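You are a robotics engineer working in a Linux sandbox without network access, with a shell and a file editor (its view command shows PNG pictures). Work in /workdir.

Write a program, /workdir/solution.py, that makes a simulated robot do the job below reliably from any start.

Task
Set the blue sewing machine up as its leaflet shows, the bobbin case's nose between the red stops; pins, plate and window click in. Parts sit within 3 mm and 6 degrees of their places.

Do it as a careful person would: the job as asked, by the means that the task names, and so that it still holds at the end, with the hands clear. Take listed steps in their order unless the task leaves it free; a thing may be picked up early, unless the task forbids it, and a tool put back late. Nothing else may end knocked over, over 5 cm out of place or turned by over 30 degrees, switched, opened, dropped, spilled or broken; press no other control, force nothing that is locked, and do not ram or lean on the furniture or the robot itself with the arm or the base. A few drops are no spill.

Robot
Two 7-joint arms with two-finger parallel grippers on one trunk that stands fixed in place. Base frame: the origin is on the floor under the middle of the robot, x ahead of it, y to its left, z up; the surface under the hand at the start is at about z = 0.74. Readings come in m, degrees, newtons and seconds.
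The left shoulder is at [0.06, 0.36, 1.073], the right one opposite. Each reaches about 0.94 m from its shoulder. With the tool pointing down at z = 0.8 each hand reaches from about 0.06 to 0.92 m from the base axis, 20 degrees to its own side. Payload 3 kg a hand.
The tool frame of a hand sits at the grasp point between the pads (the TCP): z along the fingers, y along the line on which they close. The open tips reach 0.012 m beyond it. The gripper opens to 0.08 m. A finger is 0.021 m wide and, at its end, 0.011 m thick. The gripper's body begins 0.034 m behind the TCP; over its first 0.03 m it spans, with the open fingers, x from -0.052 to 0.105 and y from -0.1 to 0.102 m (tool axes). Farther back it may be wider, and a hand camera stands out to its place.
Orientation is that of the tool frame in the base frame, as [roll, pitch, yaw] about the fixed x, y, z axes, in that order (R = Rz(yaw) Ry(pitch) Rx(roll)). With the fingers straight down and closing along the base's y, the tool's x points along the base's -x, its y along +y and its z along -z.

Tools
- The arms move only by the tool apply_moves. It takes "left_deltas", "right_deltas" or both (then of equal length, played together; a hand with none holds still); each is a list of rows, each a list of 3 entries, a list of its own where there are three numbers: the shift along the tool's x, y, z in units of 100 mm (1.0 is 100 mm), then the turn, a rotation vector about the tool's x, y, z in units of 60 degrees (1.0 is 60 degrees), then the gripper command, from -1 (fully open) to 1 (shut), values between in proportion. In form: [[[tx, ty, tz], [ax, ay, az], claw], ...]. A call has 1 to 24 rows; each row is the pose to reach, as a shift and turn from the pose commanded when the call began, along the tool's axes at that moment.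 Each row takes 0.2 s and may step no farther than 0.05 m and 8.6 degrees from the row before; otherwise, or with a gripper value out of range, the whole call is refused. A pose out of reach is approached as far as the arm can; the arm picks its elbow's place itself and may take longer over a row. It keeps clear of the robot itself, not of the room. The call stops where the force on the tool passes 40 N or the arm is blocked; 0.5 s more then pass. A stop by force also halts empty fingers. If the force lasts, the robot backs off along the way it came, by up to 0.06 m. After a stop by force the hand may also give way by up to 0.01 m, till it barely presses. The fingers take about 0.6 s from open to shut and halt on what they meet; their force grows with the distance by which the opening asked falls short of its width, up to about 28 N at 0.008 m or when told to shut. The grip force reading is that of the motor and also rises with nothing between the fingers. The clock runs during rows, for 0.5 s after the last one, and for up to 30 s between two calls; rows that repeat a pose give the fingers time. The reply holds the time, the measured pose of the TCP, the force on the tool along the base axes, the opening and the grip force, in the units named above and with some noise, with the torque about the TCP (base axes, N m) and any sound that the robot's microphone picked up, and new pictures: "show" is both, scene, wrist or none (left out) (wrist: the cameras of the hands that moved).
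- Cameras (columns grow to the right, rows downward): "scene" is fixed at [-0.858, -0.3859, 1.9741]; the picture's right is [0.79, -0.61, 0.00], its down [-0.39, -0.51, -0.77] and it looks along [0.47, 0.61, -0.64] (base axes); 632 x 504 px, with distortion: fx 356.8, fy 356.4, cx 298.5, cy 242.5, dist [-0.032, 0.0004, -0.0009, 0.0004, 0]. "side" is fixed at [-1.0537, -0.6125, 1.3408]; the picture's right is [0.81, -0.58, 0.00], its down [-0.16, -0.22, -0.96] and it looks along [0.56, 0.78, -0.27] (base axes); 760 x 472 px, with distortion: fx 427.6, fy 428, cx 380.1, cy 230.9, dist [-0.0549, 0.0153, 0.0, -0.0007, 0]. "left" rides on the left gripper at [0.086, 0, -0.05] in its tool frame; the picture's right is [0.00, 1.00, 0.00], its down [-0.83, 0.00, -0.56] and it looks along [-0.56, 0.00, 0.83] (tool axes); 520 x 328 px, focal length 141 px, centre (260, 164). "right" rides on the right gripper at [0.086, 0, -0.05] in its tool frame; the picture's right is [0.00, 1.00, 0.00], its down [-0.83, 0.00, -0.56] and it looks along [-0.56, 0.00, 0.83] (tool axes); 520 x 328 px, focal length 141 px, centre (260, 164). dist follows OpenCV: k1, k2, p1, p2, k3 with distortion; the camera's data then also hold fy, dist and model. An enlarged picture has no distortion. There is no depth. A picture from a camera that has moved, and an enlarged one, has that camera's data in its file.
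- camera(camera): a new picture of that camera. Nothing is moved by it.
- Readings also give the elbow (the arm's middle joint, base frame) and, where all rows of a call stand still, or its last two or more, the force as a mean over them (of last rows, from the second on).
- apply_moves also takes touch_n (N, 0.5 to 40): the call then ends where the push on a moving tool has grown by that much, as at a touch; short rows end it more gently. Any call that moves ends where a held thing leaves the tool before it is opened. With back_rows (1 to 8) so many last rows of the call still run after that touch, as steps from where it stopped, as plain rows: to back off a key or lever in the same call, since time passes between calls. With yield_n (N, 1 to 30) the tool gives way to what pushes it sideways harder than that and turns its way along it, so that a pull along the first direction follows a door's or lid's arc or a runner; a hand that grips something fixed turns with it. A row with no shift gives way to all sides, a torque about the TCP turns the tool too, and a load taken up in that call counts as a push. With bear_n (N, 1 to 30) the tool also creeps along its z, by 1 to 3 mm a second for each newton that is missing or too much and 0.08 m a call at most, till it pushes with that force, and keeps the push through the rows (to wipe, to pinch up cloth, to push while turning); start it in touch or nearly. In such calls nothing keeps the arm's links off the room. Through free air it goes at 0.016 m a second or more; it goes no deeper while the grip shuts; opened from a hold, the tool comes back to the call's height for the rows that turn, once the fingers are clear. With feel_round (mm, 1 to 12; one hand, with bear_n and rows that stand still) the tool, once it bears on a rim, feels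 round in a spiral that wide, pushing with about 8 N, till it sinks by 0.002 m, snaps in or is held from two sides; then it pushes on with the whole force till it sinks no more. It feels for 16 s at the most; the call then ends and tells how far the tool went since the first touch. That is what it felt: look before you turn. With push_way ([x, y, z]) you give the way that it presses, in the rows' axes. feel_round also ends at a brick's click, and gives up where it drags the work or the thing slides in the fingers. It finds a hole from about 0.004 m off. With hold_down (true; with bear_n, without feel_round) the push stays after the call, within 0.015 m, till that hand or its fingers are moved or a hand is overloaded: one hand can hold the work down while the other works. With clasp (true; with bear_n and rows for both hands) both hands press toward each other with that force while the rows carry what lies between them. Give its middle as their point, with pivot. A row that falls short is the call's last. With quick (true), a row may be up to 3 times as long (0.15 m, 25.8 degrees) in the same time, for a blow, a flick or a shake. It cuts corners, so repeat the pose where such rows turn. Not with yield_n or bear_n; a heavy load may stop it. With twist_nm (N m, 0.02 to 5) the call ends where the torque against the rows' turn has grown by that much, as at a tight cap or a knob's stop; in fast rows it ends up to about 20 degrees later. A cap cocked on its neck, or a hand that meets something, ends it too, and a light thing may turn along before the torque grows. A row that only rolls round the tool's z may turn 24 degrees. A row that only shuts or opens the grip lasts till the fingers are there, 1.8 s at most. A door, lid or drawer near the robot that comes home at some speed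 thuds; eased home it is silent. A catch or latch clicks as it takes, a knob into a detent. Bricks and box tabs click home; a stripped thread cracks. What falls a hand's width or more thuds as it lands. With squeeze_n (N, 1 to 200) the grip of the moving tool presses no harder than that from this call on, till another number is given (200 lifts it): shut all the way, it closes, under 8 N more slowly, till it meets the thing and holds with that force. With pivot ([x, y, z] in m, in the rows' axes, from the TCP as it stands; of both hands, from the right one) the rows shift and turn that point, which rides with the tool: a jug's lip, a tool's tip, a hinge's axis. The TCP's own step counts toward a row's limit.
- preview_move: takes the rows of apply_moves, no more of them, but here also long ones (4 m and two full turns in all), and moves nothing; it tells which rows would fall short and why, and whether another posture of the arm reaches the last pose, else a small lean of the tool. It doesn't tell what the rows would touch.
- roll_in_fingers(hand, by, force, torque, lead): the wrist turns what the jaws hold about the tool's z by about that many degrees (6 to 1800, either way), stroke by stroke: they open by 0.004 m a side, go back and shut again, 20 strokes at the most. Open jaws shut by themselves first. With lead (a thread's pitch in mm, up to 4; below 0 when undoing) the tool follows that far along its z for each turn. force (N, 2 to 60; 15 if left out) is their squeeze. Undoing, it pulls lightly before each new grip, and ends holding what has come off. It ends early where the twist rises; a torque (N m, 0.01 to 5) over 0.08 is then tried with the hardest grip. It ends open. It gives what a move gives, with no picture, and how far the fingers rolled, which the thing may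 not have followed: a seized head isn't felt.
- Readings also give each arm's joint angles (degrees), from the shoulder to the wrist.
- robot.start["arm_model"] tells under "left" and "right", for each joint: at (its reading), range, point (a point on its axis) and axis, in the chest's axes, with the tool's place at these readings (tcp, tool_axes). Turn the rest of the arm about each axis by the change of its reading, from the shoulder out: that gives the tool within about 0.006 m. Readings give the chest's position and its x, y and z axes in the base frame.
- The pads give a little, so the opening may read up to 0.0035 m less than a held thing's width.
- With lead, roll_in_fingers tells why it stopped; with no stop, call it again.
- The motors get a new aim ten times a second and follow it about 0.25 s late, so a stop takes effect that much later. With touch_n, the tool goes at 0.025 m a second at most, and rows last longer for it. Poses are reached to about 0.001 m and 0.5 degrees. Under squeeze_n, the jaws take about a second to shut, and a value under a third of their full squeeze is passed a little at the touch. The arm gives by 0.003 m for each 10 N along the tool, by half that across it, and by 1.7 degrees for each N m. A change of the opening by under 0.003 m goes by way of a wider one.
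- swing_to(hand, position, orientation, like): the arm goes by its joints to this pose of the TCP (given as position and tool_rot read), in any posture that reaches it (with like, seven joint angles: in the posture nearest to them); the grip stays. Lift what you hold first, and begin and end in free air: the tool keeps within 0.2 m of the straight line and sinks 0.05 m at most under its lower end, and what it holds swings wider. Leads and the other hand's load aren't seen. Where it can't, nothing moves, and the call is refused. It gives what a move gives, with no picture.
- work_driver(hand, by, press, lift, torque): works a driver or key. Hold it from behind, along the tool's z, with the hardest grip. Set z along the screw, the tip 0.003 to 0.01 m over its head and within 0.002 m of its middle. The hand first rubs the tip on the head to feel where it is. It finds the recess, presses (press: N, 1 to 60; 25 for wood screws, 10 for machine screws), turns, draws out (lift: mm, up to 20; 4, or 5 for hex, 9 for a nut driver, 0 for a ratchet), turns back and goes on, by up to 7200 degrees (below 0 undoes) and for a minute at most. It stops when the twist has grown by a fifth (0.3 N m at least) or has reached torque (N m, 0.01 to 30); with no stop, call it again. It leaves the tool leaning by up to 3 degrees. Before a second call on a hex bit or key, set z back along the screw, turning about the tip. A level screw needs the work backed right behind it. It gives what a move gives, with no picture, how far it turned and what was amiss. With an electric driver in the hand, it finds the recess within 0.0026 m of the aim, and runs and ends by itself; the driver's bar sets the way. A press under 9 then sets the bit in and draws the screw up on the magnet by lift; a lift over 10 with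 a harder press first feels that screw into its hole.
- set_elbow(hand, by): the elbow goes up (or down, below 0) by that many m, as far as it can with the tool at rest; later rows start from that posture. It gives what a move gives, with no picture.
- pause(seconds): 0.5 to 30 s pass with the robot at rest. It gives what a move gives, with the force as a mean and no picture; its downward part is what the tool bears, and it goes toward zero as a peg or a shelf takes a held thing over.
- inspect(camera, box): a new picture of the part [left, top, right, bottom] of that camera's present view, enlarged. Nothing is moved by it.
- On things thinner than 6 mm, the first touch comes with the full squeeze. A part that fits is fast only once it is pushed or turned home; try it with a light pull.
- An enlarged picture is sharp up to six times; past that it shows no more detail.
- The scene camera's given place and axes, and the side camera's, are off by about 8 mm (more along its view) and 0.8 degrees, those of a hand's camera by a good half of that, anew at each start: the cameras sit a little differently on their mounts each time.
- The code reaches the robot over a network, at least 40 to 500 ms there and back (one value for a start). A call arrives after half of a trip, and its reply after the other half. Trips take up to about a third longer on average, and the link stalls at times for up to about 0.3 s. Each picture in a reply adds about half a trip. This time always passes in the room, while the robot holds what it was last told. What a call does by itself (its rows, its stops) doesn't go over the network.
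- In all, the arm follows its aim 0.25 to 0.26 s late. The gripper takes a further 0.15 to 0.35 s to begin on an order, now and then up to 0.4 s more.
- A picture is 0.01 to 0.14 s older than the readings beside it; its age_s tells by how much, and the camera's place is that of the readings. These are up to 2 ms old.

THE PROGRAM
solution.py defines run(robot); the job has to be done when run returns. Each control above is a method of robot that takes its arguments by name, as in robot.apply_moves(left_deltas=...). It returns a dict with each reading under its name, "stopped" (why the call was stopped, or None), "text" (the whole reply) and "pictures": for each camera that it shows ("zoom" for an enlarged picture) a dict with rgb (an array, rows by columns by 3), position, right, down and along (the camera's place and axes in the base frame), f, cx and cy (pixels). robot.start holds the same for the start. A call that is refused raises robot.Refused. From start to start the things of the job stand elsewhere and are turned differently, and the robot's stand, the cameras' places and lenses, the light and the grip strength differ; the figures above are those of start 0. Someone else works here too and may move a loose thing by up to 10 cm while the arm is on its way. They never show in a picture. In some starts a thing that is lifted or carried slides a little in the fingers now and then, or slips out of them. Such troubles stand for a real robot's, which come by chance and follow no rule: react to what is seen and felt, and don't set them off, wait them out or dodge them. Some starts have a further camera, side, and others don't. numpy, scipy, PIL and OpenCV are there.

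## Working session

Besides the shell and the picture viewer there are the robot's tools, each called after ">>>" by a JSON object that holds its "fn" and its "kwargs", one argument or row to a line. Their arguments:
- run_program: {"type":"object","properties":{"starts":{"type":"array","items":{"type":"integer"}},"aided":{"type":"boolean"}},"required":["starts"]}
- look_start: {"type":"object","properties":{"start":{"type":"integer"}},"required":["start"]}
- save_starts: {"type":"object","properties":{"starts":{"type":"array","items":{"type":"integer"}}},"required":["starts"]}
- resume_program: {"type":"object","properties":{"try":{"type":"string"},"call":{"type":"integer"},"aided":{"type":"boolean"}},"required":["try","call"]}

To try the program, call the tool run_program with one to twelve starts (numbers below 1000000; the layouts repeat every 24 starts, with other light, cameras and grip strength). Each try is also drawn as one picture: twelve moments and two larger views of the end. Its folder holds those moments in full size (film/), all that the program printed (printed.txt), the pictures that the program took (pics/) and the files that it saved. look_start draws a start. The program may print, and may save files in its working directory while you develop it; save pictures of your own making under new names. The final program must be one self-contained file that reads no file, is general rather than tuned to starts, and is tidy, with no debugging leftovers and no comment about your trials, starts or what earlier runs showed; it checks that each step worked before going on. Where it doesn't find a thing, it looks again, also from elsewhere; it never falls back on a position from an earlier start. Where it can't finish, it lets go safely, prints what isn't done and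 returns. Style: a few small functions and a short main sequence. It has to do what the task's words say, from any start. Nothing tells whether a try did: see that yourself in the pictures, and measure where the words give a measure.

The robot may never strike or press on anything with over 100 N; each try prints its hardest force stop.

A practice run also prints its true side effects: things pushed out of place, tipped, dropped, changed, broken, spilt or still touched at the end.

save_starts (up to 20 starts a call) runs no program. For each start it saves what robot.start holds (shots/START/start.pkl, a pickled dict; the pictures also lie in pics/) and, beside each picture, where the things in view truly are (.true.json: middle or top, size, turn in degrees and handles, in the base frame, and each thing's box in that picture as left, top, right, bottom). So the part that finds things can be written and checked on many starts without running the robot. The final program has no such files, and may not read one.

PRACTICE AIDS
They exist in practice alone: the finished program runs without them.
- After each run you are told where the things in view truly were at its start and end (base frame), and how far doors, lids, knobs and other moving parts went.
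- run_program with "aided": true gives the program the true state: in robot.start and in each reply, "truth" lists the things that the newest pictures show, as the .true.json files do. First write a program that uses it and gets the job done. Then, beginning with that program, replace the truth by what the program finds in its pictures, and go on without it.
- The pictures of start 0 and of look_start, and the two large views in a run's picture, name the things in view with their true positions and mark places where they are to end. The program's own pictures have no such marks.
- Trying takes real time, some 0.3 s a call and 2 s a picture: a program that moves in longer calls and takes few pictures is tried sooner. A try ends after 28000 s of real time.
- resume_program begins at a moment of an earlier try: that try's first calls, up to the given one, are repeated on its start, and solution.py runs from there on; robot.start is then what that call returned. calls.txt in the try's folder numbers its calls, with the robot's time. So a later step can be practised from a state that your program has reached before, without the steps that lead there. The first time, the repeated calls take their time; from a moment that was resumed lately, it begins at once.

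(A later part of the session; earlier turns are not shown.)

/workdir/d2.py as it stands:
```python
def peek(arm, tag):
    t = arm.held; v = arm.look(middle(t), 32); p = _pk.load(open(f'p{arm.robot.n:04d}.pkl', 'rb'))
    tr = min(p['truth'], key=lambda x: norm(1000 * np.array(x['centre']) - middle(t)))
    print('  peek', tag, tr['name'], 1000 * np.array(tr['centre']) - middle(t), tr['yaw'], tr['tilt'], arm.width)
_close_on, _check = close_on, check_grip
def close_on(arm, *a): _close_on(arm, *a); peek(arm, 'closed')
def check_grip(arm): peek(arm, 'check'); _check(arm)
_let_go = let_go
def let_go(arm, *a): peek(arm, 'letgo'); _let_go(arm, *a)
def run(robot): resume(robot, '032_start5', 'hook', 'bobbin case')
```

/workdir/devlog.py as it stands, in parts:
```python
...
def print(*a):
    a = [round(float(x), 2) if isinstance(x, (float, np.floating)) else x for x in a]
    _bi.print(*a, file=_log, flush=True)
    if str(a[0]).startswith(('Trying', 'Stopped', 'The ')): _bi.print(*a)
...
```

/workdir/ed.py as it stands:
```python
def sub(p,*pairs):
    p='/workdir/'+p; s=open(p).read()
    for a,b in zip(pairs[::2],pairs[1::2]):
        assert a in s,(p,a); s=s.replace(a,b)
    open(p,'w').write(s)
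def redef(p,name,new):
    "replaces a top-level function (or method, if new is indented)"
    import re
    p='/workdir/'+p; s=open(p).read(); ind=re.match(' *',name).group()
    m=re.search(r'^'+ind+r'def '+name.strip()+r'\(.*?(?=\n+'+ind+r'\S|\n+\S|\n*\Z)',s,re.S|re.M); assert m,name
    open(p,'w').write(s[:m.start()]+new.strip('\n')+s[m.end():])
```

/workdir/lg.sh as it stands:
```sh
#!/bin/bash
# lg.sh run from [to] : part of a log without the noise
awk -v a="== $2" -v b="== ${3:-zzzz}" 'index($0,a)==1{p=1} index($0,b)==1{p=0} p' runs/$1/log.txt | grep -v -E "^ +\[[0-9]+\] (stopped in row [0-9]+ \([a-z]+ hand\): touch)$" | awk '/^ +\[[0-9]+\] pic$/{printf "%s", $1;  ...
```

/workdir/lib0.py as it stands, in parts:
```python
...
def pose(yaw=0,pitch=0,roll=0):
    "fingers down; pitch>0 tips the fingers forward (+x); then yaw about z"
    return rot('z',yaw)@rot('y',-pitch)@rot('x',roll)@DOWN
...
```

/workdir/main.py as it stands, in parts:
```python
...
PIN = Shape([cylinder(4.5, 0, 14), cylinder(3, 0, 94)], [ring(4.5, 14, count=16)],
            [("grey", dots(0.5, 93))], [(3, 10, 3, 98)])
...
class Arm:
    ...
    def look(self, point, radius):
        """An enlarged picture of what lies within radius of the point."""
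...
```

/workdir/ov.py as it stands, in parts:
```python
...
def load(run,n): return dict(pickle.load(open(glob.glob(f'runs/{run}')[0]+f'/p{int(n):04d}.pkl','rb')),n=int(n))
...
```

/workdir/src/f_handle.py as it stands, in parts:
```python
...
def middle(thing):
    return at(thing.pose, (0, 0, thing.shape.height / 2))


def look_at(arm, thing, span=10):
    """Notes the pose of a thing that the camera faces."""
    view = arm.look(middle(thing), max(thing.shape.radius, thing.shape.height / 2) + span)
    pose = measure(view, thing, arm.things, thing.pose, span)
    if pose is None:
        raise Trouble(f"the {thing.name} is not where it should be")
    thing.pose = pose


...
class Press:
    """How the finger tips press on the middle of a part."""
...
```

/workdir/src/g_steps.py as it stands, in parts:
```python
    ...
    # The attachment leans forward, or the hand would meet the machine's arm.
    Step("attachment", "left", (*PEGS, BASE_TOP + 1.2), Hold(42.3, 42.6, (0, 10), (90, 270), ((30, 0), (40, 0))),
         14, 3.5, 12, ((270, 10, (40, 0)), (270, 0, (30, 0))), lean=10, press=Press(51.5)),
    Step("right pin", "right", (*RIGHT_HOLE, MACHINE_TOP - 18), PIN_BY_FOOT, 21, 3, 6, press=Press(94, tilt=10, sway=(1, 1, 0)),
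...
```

>>> {"fn": "run_program", "kwargs": {
  "starts": [0,3,5]
}}

```text
start 0: the program ran to its end; ended at 689 s after 343 calls; force stops 0; side effects: none; picture: runs/035_start0/film.png
truly, at the start (base frame, m): rotary hook middle [0.564, 0.068, 0.746], turned -2.0 degrees; bobbin case middle [0.568, 0.171, 0.746], turned 163.0 degrees; wound bobbin middle [0.561, 0.228, 0.746], turned -105.0 degrees; bare bobbin middle [0.564, 0.324, 0.746], turned -115.0 degrees; flat-bed attachment middle [0.812, 0.263, 0.766], turned 92.0 degrees; spool felt middle [0.69, 0.18, 0.755], turned -90.0 degrees; spool felt middle [0.69, 0.11, 0.755], turned -90.0 degrees; sewing cone middle [0.804, 0.398, 0.788], turned 13.0 degrees; thread spool middle [0.712, 0.015, 0.768], turned 77.0 degrees; spool holder middle [0.63, 0.004, 0.746], turned -112.0 degrees; hook plate middle [0.69, 0.315, 0.755], turned -90.0 degrees; bobbin window middle [0.69, 0.235, 0.758], turned -90.0 degrees; spool pin middle [0.837, 0.102, 0.793], turned -86.0 degrees; spool pin middle [0.84, 0.047, 0.793], turned -86.0 degrees; blue sewing machine stitch dial middle [0.665, -0.312, 0.875], turned to 0.0 degrees (shut 0.0, open 240.0); blue sewing machine handwheel middle [0.708, -0.374, 0.925], turned to 0.0 degrees (shut 0.0, open 360.0)
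truly, at the end (base frame, m): rotary hook middle [0.639, -0.095, 0.793], turned 0.0 degrees; bobbin case middle [0.646, -0.095, 0.797], turned -92.0 degrees; wound bobbin middle [0.641, -0.095, 0.8], turned -136.0 degrees; bare bobbin middle [0.564, 0.324, 0.746], turned -115.0 degrees; flat-bed attachment middle [0.585, -0.125, 0.786], turned 90.0 degrees; spool felt middle [0.69, 0.18, 0.755], turned -90.0 degrees; spool felt middle [0.69, 0.11, 0.755], turned -90.0 degrees; sewing cone middle [0.804, 0.398, 0.788], turned 13.0 degrees; thread spool middle [0.712, 0.015, 0.768], turned 77.0 degrees; spool holder middle [0.63, 0.004, 0.746], turned -112.0 degrees; hook plate middle [0.64, -0.095, 0.81], turned -90.0 degrees; bobbin window middle [0.64, -0.095, 0.815], turned -90.0 degrees; spool pin middle [0.611, 0.051, 0.744], turned -3.0 degrees; spool pin middle [0.709, -0.26, 1.009], turned 99.0 degrees; blue sewing machine handwheel middle [0.708, -0.374, 0.925], turned to -0.0 degrees (shut 0.0, open 360.0); blue sewing machine stitch dial middle [0.665, -0.312, 0.875], turned to 0.0 degrees (shut 0.0, open 240.0)
truly, parts that move: blue sewing machine stitch dial turns from 0 (shut) to 240 (open) degrees: 0 at the start, 0 to 0 on the way, 0 at the end; blue sewing machine handwheel turns from 0 (shut) to 360 (open) degrees: 0 at the start, 0 to 0 on the way, -0 at the end
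Trying again: the attachment does not go in.
Trying again: the left pin slipped out of the fingers.
Trying again: the left pin is not where it should be.
Trying again: the left pin is not where it should be.
Trying again: the left pin is not where it should be.
Trying again: the left pin is not where it should be.
Stopped: the left pin could not be fitted. Not fitted: left pin, left felt, right felt, spool, cone, bare bobbin, spool holder.

start 3: the program ran to its end; ended at 540 s after 268 calls; force stops 0; side effects: sm pin1 is still touched; picture: runs/035_start3/film.png
truly, at the start (base frame, m): rotary hook middle [0.519, 0.085, 0.746], turned -6.0 degrees; bobbin case middle [0.577, 0.064, 0.746], turned -169.0 degrees; wound bobbin middle [0.596, 0.196, 0.746], turned -100.0 degrees; bare bobbin middle [0.607, 0.25, 0.746], turned -116.0 degrees; flat-bed attachment middle [0.535, 0.307, 0.766], turned 88.0 degrees; spool felt middle [0.682, 0.254, 0.755], turned -87.0 degrees; spool felt middle [0.685, 0.184, 0.755], turned -87.0 degrees; sewing cone middle [0.827, 0.391, 0.788], turned 163.0 degrees; thread spool middle [0.678, 0.07, 0.768], turned 73.0 degrees; spool holder middle [0.822, 0.199, 0.746], turned -157.0 degrees; hook plate middle [0.675, 0.389, 0.755], turned -87.0 degrees; bobbin window middle [0.679, 0.309, 0.758], turned -87.0 degrees; spool pin middle [0.785, 0.129, 0.793], turned -62.0 degrees; spool pin middle [0.811, 0.081, 0.793], turned -62.0 degrees; blue sewing machine stitch dial middle [0.665, -0.262, 0.875], turned to 0.0 degrees (shut 0.0, open 240.0); blue sewing machine middle [0.658, -0.15, 0.869], turned -90.0 degrees
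truly, at the end (base frame, m): rotary hook middle [0.64, -0.045, 0.793], turned -6.0 degrees; bobbin case middle [0.646, -0.045, 0.797], turned -90.0 degrees; wound bobbin middle [0.64, -0.046, 0.8], turned -174.0 degrees; bare bobbin middle [0.607, 0.25, 0.746], turned -116.0 degrees; flat-bed attachment middle [0.585, -0.075, 0.786], turned 90.0 degrees; spool felt middle [0.682, 0.254, 0.755], turned -87.0 degrees; spool felt middle [0.685, 0.184, 0.755], turned -87.0 degrees; sewing cone middle [0.827, 0.391, 0.788], turned 163.0 degrees; thread spool middle [0.678, 0.07, 0.768], turned 73.0 degrees; spool holder middle [0.822, 0.199, 0.746], turned -157.0 degrees; hook plate middle [0.64, -0.045, 0.81], turned -90.0 degrees; bobbin window middle [0.64, -0.045, 0.815], turned 89.0 degrees; spool pin middle [0.785, 0.129, 0.793], turned -61.0 degrees; spool pin middle [0.715, -0.214, 1.035], turned 166.0 degrees; blue sewing machine handwheel middle [0.708, -0.324, 0.925], turned to -0.0 degrees (shut 0.0, open 360.0); blue sewing machine stitch dial middle [0.665, -0.262, 0.875], turned to 0.0 degrees (shut 0.0, open 240.0)
truly, parts that move: blue sewing machine stitch dial turns from 0 (shut) to 240 (open) degrees: 0 at the start, 0 to 0 on the way, 0 at the end; blue sewing machine handwheel turns from 0 (shut) to 360 (open) degrees: 0 at the start, 0 to 0 on the way, -0 at the end
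Trying again: the attachment is not home.
Trying again: neither hand can get at the attachment.
Trying again: the right pin does not go in.
Stopped: there is no place to set the right pin down. Not fitted: right pin, left pin, left felt, right felt, spool, cone, bare bobbin, spool holder.
The right hand stays where it is: there is no place to set the right pin down.

start 5: the program ran to its end; ended at 707 s after 328 calls; force stops 0; side effects: none; picture: runs/035_start5/film.png
truly, at the start (base frame, m): rotary hook middle [0.632, -0.016, 0.746], turned 17.0 degrees; bobbin case middle [0.61, 0.12, 0.746], turned -162.0 degrees; wound bobbin middle [0.589, 0.199, 0.746], turned -102.0 degrees; bare bobbin middle [0.646, 0.26, 0.746], turned -23.0 degrees; flat-bed attachment middle [0.859, 0.255, 0.766], turned 102.0 degrees; spool felt middle [0.734, 0.174, 0.755], turned -94.0 degrees; spool felt middle [0.729, 0.104, 0.755], turned -94.0 degrees; sewing cone middle [0.59, 0.255, 0.788], turned 138.0 degrees; thread spool middle [0.699, -0.013, 0.768], turned 175.0 degrees; spool holder middle [0.561, -0.132, 0.746], turned 45.0 degrees; hook plate middle [0.744, 0.308, 0.755], turned -94.0 degrees; bobbin window middle [0.738, 0.229, 0.758], turned -94.0 degrees; spool pin middle [0.836, 0.052, 0.793], turned -85.0 degrees; spool pin middle [0.841, -0.002, 0.793], turned -85.0 degrees; blue sewing machine stitch dial middle [0.715, -0.362, 0.875], turned to 0.0 degrees (shut 0.0, open 240.0); blue sewing machine middle [0.708, -0.25, 0.869], turned -90.0 degrees
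truly, at the end (base frame, m): rotary hook middle [0.69, -0.145, 0.793], turned 17.0 degrees; bobbin case middle [0.696, -0.145, 0.797], turned -90.0 degrees; wound bobbin middle [0.69, -0.145, 0.8], turned -160.0 degrees; bare bobbin middle [0.646, 0.26, 0.746], turned -23.0 degrees; flat-bed attachment middle [0.635, -0.175, 0.786], turned -90.0 degrees; spool felt middle [0.734, 0.174, 0.755], turned -94.0 degrees; spool felt middle [0.729, 0.104, 0.755], turned -94.0 degrees; sewing cone middle [0.59, 0.255, 0.788], turned 138.0 degrees; thread spool middle [0.699, -0.013, 0.768], turned 175.0 degrees; spool holder middle [0.561, -0.132, 0.746], turned 45.0 degrees; hook plate middle [0.69, -0.145, 0.81], turned -90.0 degrees; bobbin window middle [0.69, -0.145, 0.815], turned -91.0 degrees; spool pin middle [0.836, 0.052, 0.793], turned -85.0 degrees; spool pin middle [0.841, -0.002, 0.793], turned -85.0 degrees; blue sewing machine handwheel middle [0.758, -0.424, 0.925], turned to -0.0 degrees (shut 0.0, open 360.0); blue sewing machine stitch dial middle [0.715, -0.362, 0.875], turned to 0.0 degrees (shut 0.0, open 240.0)
truly, parts that move: blue sewing machine stitch dial turns from 0 (shut) to 240 (open) degrees: 0 at the start, 0 to 0 on the way, 0 at the end; blue sewing machine handwheel turns from 0 (shut) to 360 (open) degrees: 0 at the start, 0 to 0 on the way, -0 at the end
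Trying again: the plate slipped out of the fingers.
Trying again: the attachment is not home.
Trying again: neither hand can get at the attachment.
Trying again: the attachment is not home.
Trying again: neither hand can get at the attachment.
Trying again: the attachment is not home.
Stopped: the attachment could not be fitted. Not fitted: attachment, right pin, left pin, left felt, right felt, spool, cone, bare bobbin, spool holder.
```

```bash
cd /workdir; ./sm.sh 035 | cut -c1-420; ./lg.sh 035_start0 attachment | head -70 | grep -E "went|left the|heard"
```

```text
-- 035_start0
hook       60 m(0.4,0.1,0;0;0.9) L(-1.7,-0.3,9.7) L(-0.2,0.7,9.6) P(-0.1) 
bbin case  86 m(-0.4,0.5,0;-0.5;0.84) L(-0.2,-0,2.5) P(-0.1) 
nd bobbin 110 m(-0.4,0.3,0;0;0.97) L(0.7,-0.7,8.1) L(-3.8,1.7,5) L(0.4,0.1,5.4) P(-0.1) 
plate     138 m(-0.5,-0.2,0;0;0.97) L(0.7,-0.6,4.3) P(1.2) SNAP P(-0.5) 
window    166 m(-0.2,-0,0;-0;0.93) L(-0.1,-0.1,2) SNAP P(0.2) 
ttachment 190 m(-0.2,-0.8,0;-0.1;0.74) h(0.5>0.5;-0.1,-1.2,-0.4) L(0.8,0,6.7) L(-0.5,-0.3,4.7) L(-0.6,-0.6,4.7) !!the attachment does not go in. h(0.2>0.5;0.2,-0.6,-1.6) PUT s0.93 [506. -71. 740.] m(0.9,0.1,0;-0;0.72) h(0.6>0.6;-0.3,0.1,-0.4) L(0.7,0.6,9.4) L(1.1,0.6,4.2) P(1) P(1) P(0.7) 
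right pin 263 m(-3.8,1.1,7;-0;0.83) h(0.4>0.6;-0.2,0.8,-2) h(0.5>0.6;0.6,-0.3,-1) L(0,-0.1,22.9) L(3.9,-2.4,6.7) SNAP L(3.7,-2.5,4.8) 
left pin  296 m(-4.1,-0.2,7;0;0.79) THUD !!the left pin slipped out of the fingers. m(10.1,7.5,33.8;0;0.24) !!the left pin is not where it should be. m(7.5,7.4,31.7;0;0.24) !!the left pin is not where it should be. m(1.7,8.6,33.2;0;0.2) !!the left pin is not where it should be. m(7.6,8.1,35.7;0;0.23) !!the left pin is not where it should be. !!the left pin could not be fitted. Not fitted: left pin, left 
end       343 
-- 035_start3
hook       58 m(0.1,-1,0;0;0.88) L(-0.1,-1.1,9.7) L(-1,0.3,9.8) P(0) 
bbin case  84 m(0.2,-0.3,0;-1;0.84) L(0.7,-0.8,3.2) L(-0.1,0.9,3.7) P(-0.1) 
nd bobbin 108 m(0.3,-0.6,0;-0;0.98) L(0,0.2,4.2) P(0) 
plate     132 m(-1.4,-0.4,0;0.1;0.97) L(-0.2,-0.7,5.6) SNAP P(-0.4) 
window    156 m(-0.3,-0.2,0;0.5;0.94) L(-0.7,0.1,2.4) SNAP P(0.1) 
ttachment 182 m(-0.3,-0.5,0;-0.2;0.73) h(0.5>0.6;-0.6,-0.7,-0.1) L(-0,-0.5,6.6) L(-2.3,-0.4,5) P(0.8) P(0.8) P(0.9) !!the attachment is not home. m(-2.5,0,0;-0.4;0.84) !!neither hand can get at the attachment. m(-2.6,-0.8,0;-0.3;0.83) P(0.7) 
right pin 235 m(-1,2.6,7;-0;0.86) h(0.4>0.6;-0.2,-2.6,-3) h(0.3>0.7;1.8,-1,0.6) L(3.7,-2.7,22.5) L(6.7,-5,11.9) L(5.6,-4.8,11) !!the right pin does not go in. !!there is no place to set the right pin down. Not fitted: rig 
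end       268 
-- 035_start5
hook       57 m(0.6,-0.1,0;0;0.88) L(-1.3,-0,9) L(0.8,-0.2,9.1) P(0.1) 
bbin case  84 m(-0.3,-0.5,0;-0.5;0.67) h(0.6>0.8;0.3,-0.4,0.1) PUT m(-2.2,-0.6,0;1;0.93) L(-0.4,0.2,3.7) P(0) 
nd bobbin 121 m(0,0.5,0;0;0.98) L(0.1,0.1,3.4) P(-0.3) 
plate     145 m(0.1,-0.2,0;-0.1;0.97) !!the plate slipped out of the fingers. s0.96 [745. 294. 748.] m(-0.7,0.6,5;0.7;0.97) L(-0.6,-0,4.6) SNAP P(-0.6) 
window    182 m(0.7,-0.1,0;1;0.94) PUT m(0.1,-0.8,0;-0.5;0.92) L(0.8,0.1,1) SNAP P(0) 
ttachment 221 m(1.4,0.9,0;0;0.68) h(0.4>0.4;-0.3,0.2,-0.8) PUT m(0.1,0.4,0;-0;0.73) h(0.7>0.7;0.1,-0.1,0.3) L(0.5,-0.5,6.4) L(0.1,0.4,4.6) P(1.1) P(0.9) P(0.9) !!the attachment is not home. m(-0.3,-0.8,0;1;0.71) !!neither hand can get at the attachment. m(-1.9,0.6,0;-0.2;0.85) P(1) P(1.1) P(1) !!the attachment is not home. m(-2.1,0.1,0;-0.3;0.86) !!neither hand can get at the attachment. m(-2.1,0.5,0;-0.3;0.86) P(0.9
end       328 
   [207] the left tool went since the first touch: [-0.0012, 0.0, -0.0007]
   [209] the left tool went since the first touch: [0.0, -0.0005, -0.0001]
   [246] the left tool went since the first touch: [-0.0003, 0.0003, 0.0] / stopped in row 3 (left hand): it sank and bears again, or is held from two sides
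   [290] the right tool went since the first touch: [0.0041, -0.0022, -0.0158] / stopped in row 3 (right hand): it sank and bears again, or is held from two sides
   [292] the right tool went since the first touch: [0.0001, 0.0, -0.0015] / heard: snap / stopped in row 3 (right hand): it sank and bears again, or is held from two sid
   [310] heard: thud / stopped in row 18 (left hand): the held thing left the tool
```

```bash
cd /workdir; python3 - <<'E'
from ed import *
sub('src/f_handle.py',"thing.pose, span)","thing.pose, span, 0 if thing.shape is PIN else 14)")
sub('src/g_steps.py',"BASE_TOP + 1.2","BASE_TOP + 1.7","14, 3.5, 12","14, 6, 12","Press(51.5)","Press(51.9)")
E
cat > peek.py <<'E'
def peek(arm, tag, t=None):
    t = t or arm.held; v = arm.look(middle(t), max(32, t.shape.height / 2 + 10)); p = _pk.load(open(f'p{arm.robot.n:04d}.pkl', 'rb'))
    tr = min(p['truth'], key=lambda x: norm(1000 * np.array(x['centre']) - middle(t)))
    print('  peek', tag, tr['name'], 1000 * np.array(tr['centre']) - middle(t), 'tilt', tr['tilt'], round(np.degrees(np.arccos(min(1, t.pose[2, 2]))), 1), arm.width)
_close_on, _check = close_on, check_grip
def close_on(arm, *a): _close_on(arm, *a); peek(arm, 'closed')
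def check_grip(arm): peek(arm, 'check'); _check(arm)
_let_go = let_go
def let_go(arm, *a): peek(arm, 'letgo'); _let_go(arm, *a)
E
echo "def run(robot): resume(robot, '035_start3', 'right pin')" > d2.py; ./build.sh devlog.py d1.py peek.py d2.py
```

```text
(no output)
```

>>> {"fn": "resume_program", "kwargs": {
  "try": "035_start3",
  "call": 235,
  "aided": true
}}

```text
start 3: the program crashed; ended at 549 s after 41 calls; force stops 0; side effects: sm pin1 is still touched; picture: runs/036_start3/film.png
truly, at the start (base frame, m): rotary hook middle [0.519, 0.085, 0.746], turned -6.0 degrees; bobbin case middle [0.577, 0.064, 0.746], turned -169.0 degrees; wound bobbin middle [0.596, 0.196, 0.746], turned -100.0 degrees; bare bobbin middle [0.607, 0.25, 0.746], turned -116.0 degrees; flat-bed attachment middle [0.535, 0.307, 0.766], turned 88.0 degrees; spool felt middle [0.682, 0.254, 0.755], turned -87.0 degrees; spool felt middle [0.685, 0.184, 0.755], turned -87.0 degrees; sewing cone middle [0.827, 0.391, 0.788], turned 163.0 degrees; thread spool middle [0.678, 0.07, 0.768], turned 73.0 degrees; spool holder middle [0.822, 0.199, 0.746], turned -157.0 degrees; hook plate middle [0.675, 0.389, 0.755], turned -87.0 degrees; bobbin window middle [0.679, 0.309, 0.758], turned -87.0 degrees; spool pin middle [0.785, 0.129, 0.793], turned -62.0 degrees; spool pin middle [0.811, 0.081, 0.793], turned -62.0 degrees; blue sewing machine stitch dial middle [0.665, -0.262, 0.875], turned to 0.0 degrees (shut 0.0, open 240.0); blue sewing machine middle [0.658, -0.15, 0.869], turned -90.0 degrees
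truly, at the end (base frame, m): rotary hook middle [0.64, -0.045, 0.793], turned -3.0 degrees; bobbin case middle [0.645, -0.046, 0.797], turned -89.0 degrees; wound bobbin middle [0.64, -0.046, 0.8], turned -176.0 degrees; bare bobbin middle [0.607, 0.25, 0.746], turned -116.0 degrees; flat-bed attachment middle [0.585, -0.075, 0.786], turned 90.0 degrees; spool felt middle [0.682, 0.254, 0.755], turned -87.0 degrees; spool felt middle [0.685, 0.184, 0.755], turned -87.0 degrees; sewing cone middle [0.827, 0.391, 0.788], turned 163.0 degrees; thread spool middle [0.678, 0.07, 0.768], turned 73.0 degrees; spool holder middle [0.822, 0.199, 0.746], turned -157.0 degrees; hook plate middle [0.64, -0.045, 0.81], turned -90.0 degrees; bobbin window middle [0.64, -0.045, 0.815], turned 89.0 degrees; spool pin middle [0.785, 0.129, 0.793], turned -62.0 degrees; spool pin middle [0.706, -0.209, 1.033], turned 164.0 degrees; blue sewing machine handwheel middle [0.708, -0.324, 0.925], turned to -0.0 degrees (shut 0.0, open 360.0); blue sewing machine stitch dial middle [0.665, -0.262, 0.875], turned to 0.0 degrees (shut 0.0, open 240.0)
truly, parts that move: blue sewing machine stitch dial turns from 0 (shut) to 240 (open) degrees: 0 at the start, 0 to 0 on the way, 0 at the end; blue sewing machine handwheel turns from 0 (shut) to 360 (open) degrees: 0 at the start, 0 to 0 on the way, -0 at the end
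Trying again: the right pin does not go in.
Stopped: there is no place to set the right pin down
Traceback (most recent call last):
  File "solution.py", line 1287, in run
    def run(robot): resume(robot, '035_start3', 'right pin')
                    ~~~~~~^^^^^^^^^^^^^^^^^^^^^^^^^^^^^^^^^^
  File "solution.py", line 1277, in resume
    withdraw(left); withdraw(right); dump('end')
                    ~~~~~~~~^^^^^^^
  File "solution.py", line 1181, in withdraw
    set_aside(arm)
    ~~~~~~~~~^^^^^
  File "solution.py", line 1170, in set_aside
    raise Trouble(f"there is no place to set the {arm.held.name} down")
<run_path>.Trouble: there is no place to set the right pin down
```

```bash
cd /workdir && ls && wc -l src/*.py
```

```text
__pycache__
build.sh
cal0.py
cal1.py
ck
d1.py
d2.py
d3.py
dbg.py
devlog.py
e1.py
e2.py
e3.py
e4.py
e5.py
e6.py
ed.py
layouts.pkl
lg.sh
lib0.py
m1.py
m2.py
m3.py
m4.py
m5.py
mL0.npy
mR0.npy
main.py
mounts010.pkl
ov.py
peek.py
pics
runs
sheet.py
shots
show.py
sim.py
sm.sh
solution.py
src
start0
t1.py
t10.py
t11.py
t12.py
t13.py
t14.pkl
t14.py
t15.py
t16.py
t17.py
t18.py
t19.py
t2.py
t20.py
t21.py
t22.py
t23.py
t24.py
t25.py
t3.py
t4.py
t5.py
t6.py
t7.py
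t8.py
t9.py
tab.py
v
vis0.py
  115 src/a_geo.py
  148 src/b_shapes.py
  204 src/c_vision.py
  204 src/d_arm.py
  142 src/e_find.py
  259 src/f_handle.py
   88 src/g_steps.py
   59 src/h_main.py
 1219 total
```

```bash
cd /workdir && ./lg.sh 036_start3 "right pin" | cut -c1-260 | head -120
```

```text
== right pin: call 235, clock 457, cpu 1
  left way (255, 30, (0, 0)) 11.4 (150, 30, (0, 0)) 12
[238]  measure right pin [-0.02 -1.46  0.  ] -0.0 0.89
  width 4.5
[244]  peek closed spool pin [-0.1   1.37  0.  ] tilt 0 0.0 4.5
[248]  peek check spool pin [ 0.54  1.01 -0.4 ] tilt 15 14.9 4.5
[249]  held 4.5 agree 0.53 0.61 shift 1.8 [-0.16 -5.93  0.93] [0.41 0.71 0.  ]
  width 4.5
[256]  peek closed spool pin [-0.3   6.3  -1.15] tilt 15 15.7 4.5
[264]  peek check spool pin [ 5.06 -3.41  1.  ] tilt 1 0.3 4.5
[265]  held 4.5 agree 0.28 0.64 shift 3.77 [ 6.76 -4.04  4.43] [1.59 2.77 0.01]
  lowered [ 0.54 -0.03 20.49]
   [272] the right tool went since the first touch: [-0.0007, -0.0007, -0.0025] / stopped in row 3 (right hand): it sank and bears again, or is held from two sides
  lowered [-0.06 -1.13  7.89]
   [274] the right tool went since the first touch: [-0.0003, -0.0003, -0.0005] / stopped in row 3 (right hand): it sank and bears again, or is held from two sides
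  lowered [-0.36 -1.33  7.49]
Trying again: the right pin does not go in.
Stopped: there is no place to set the right pin down
```

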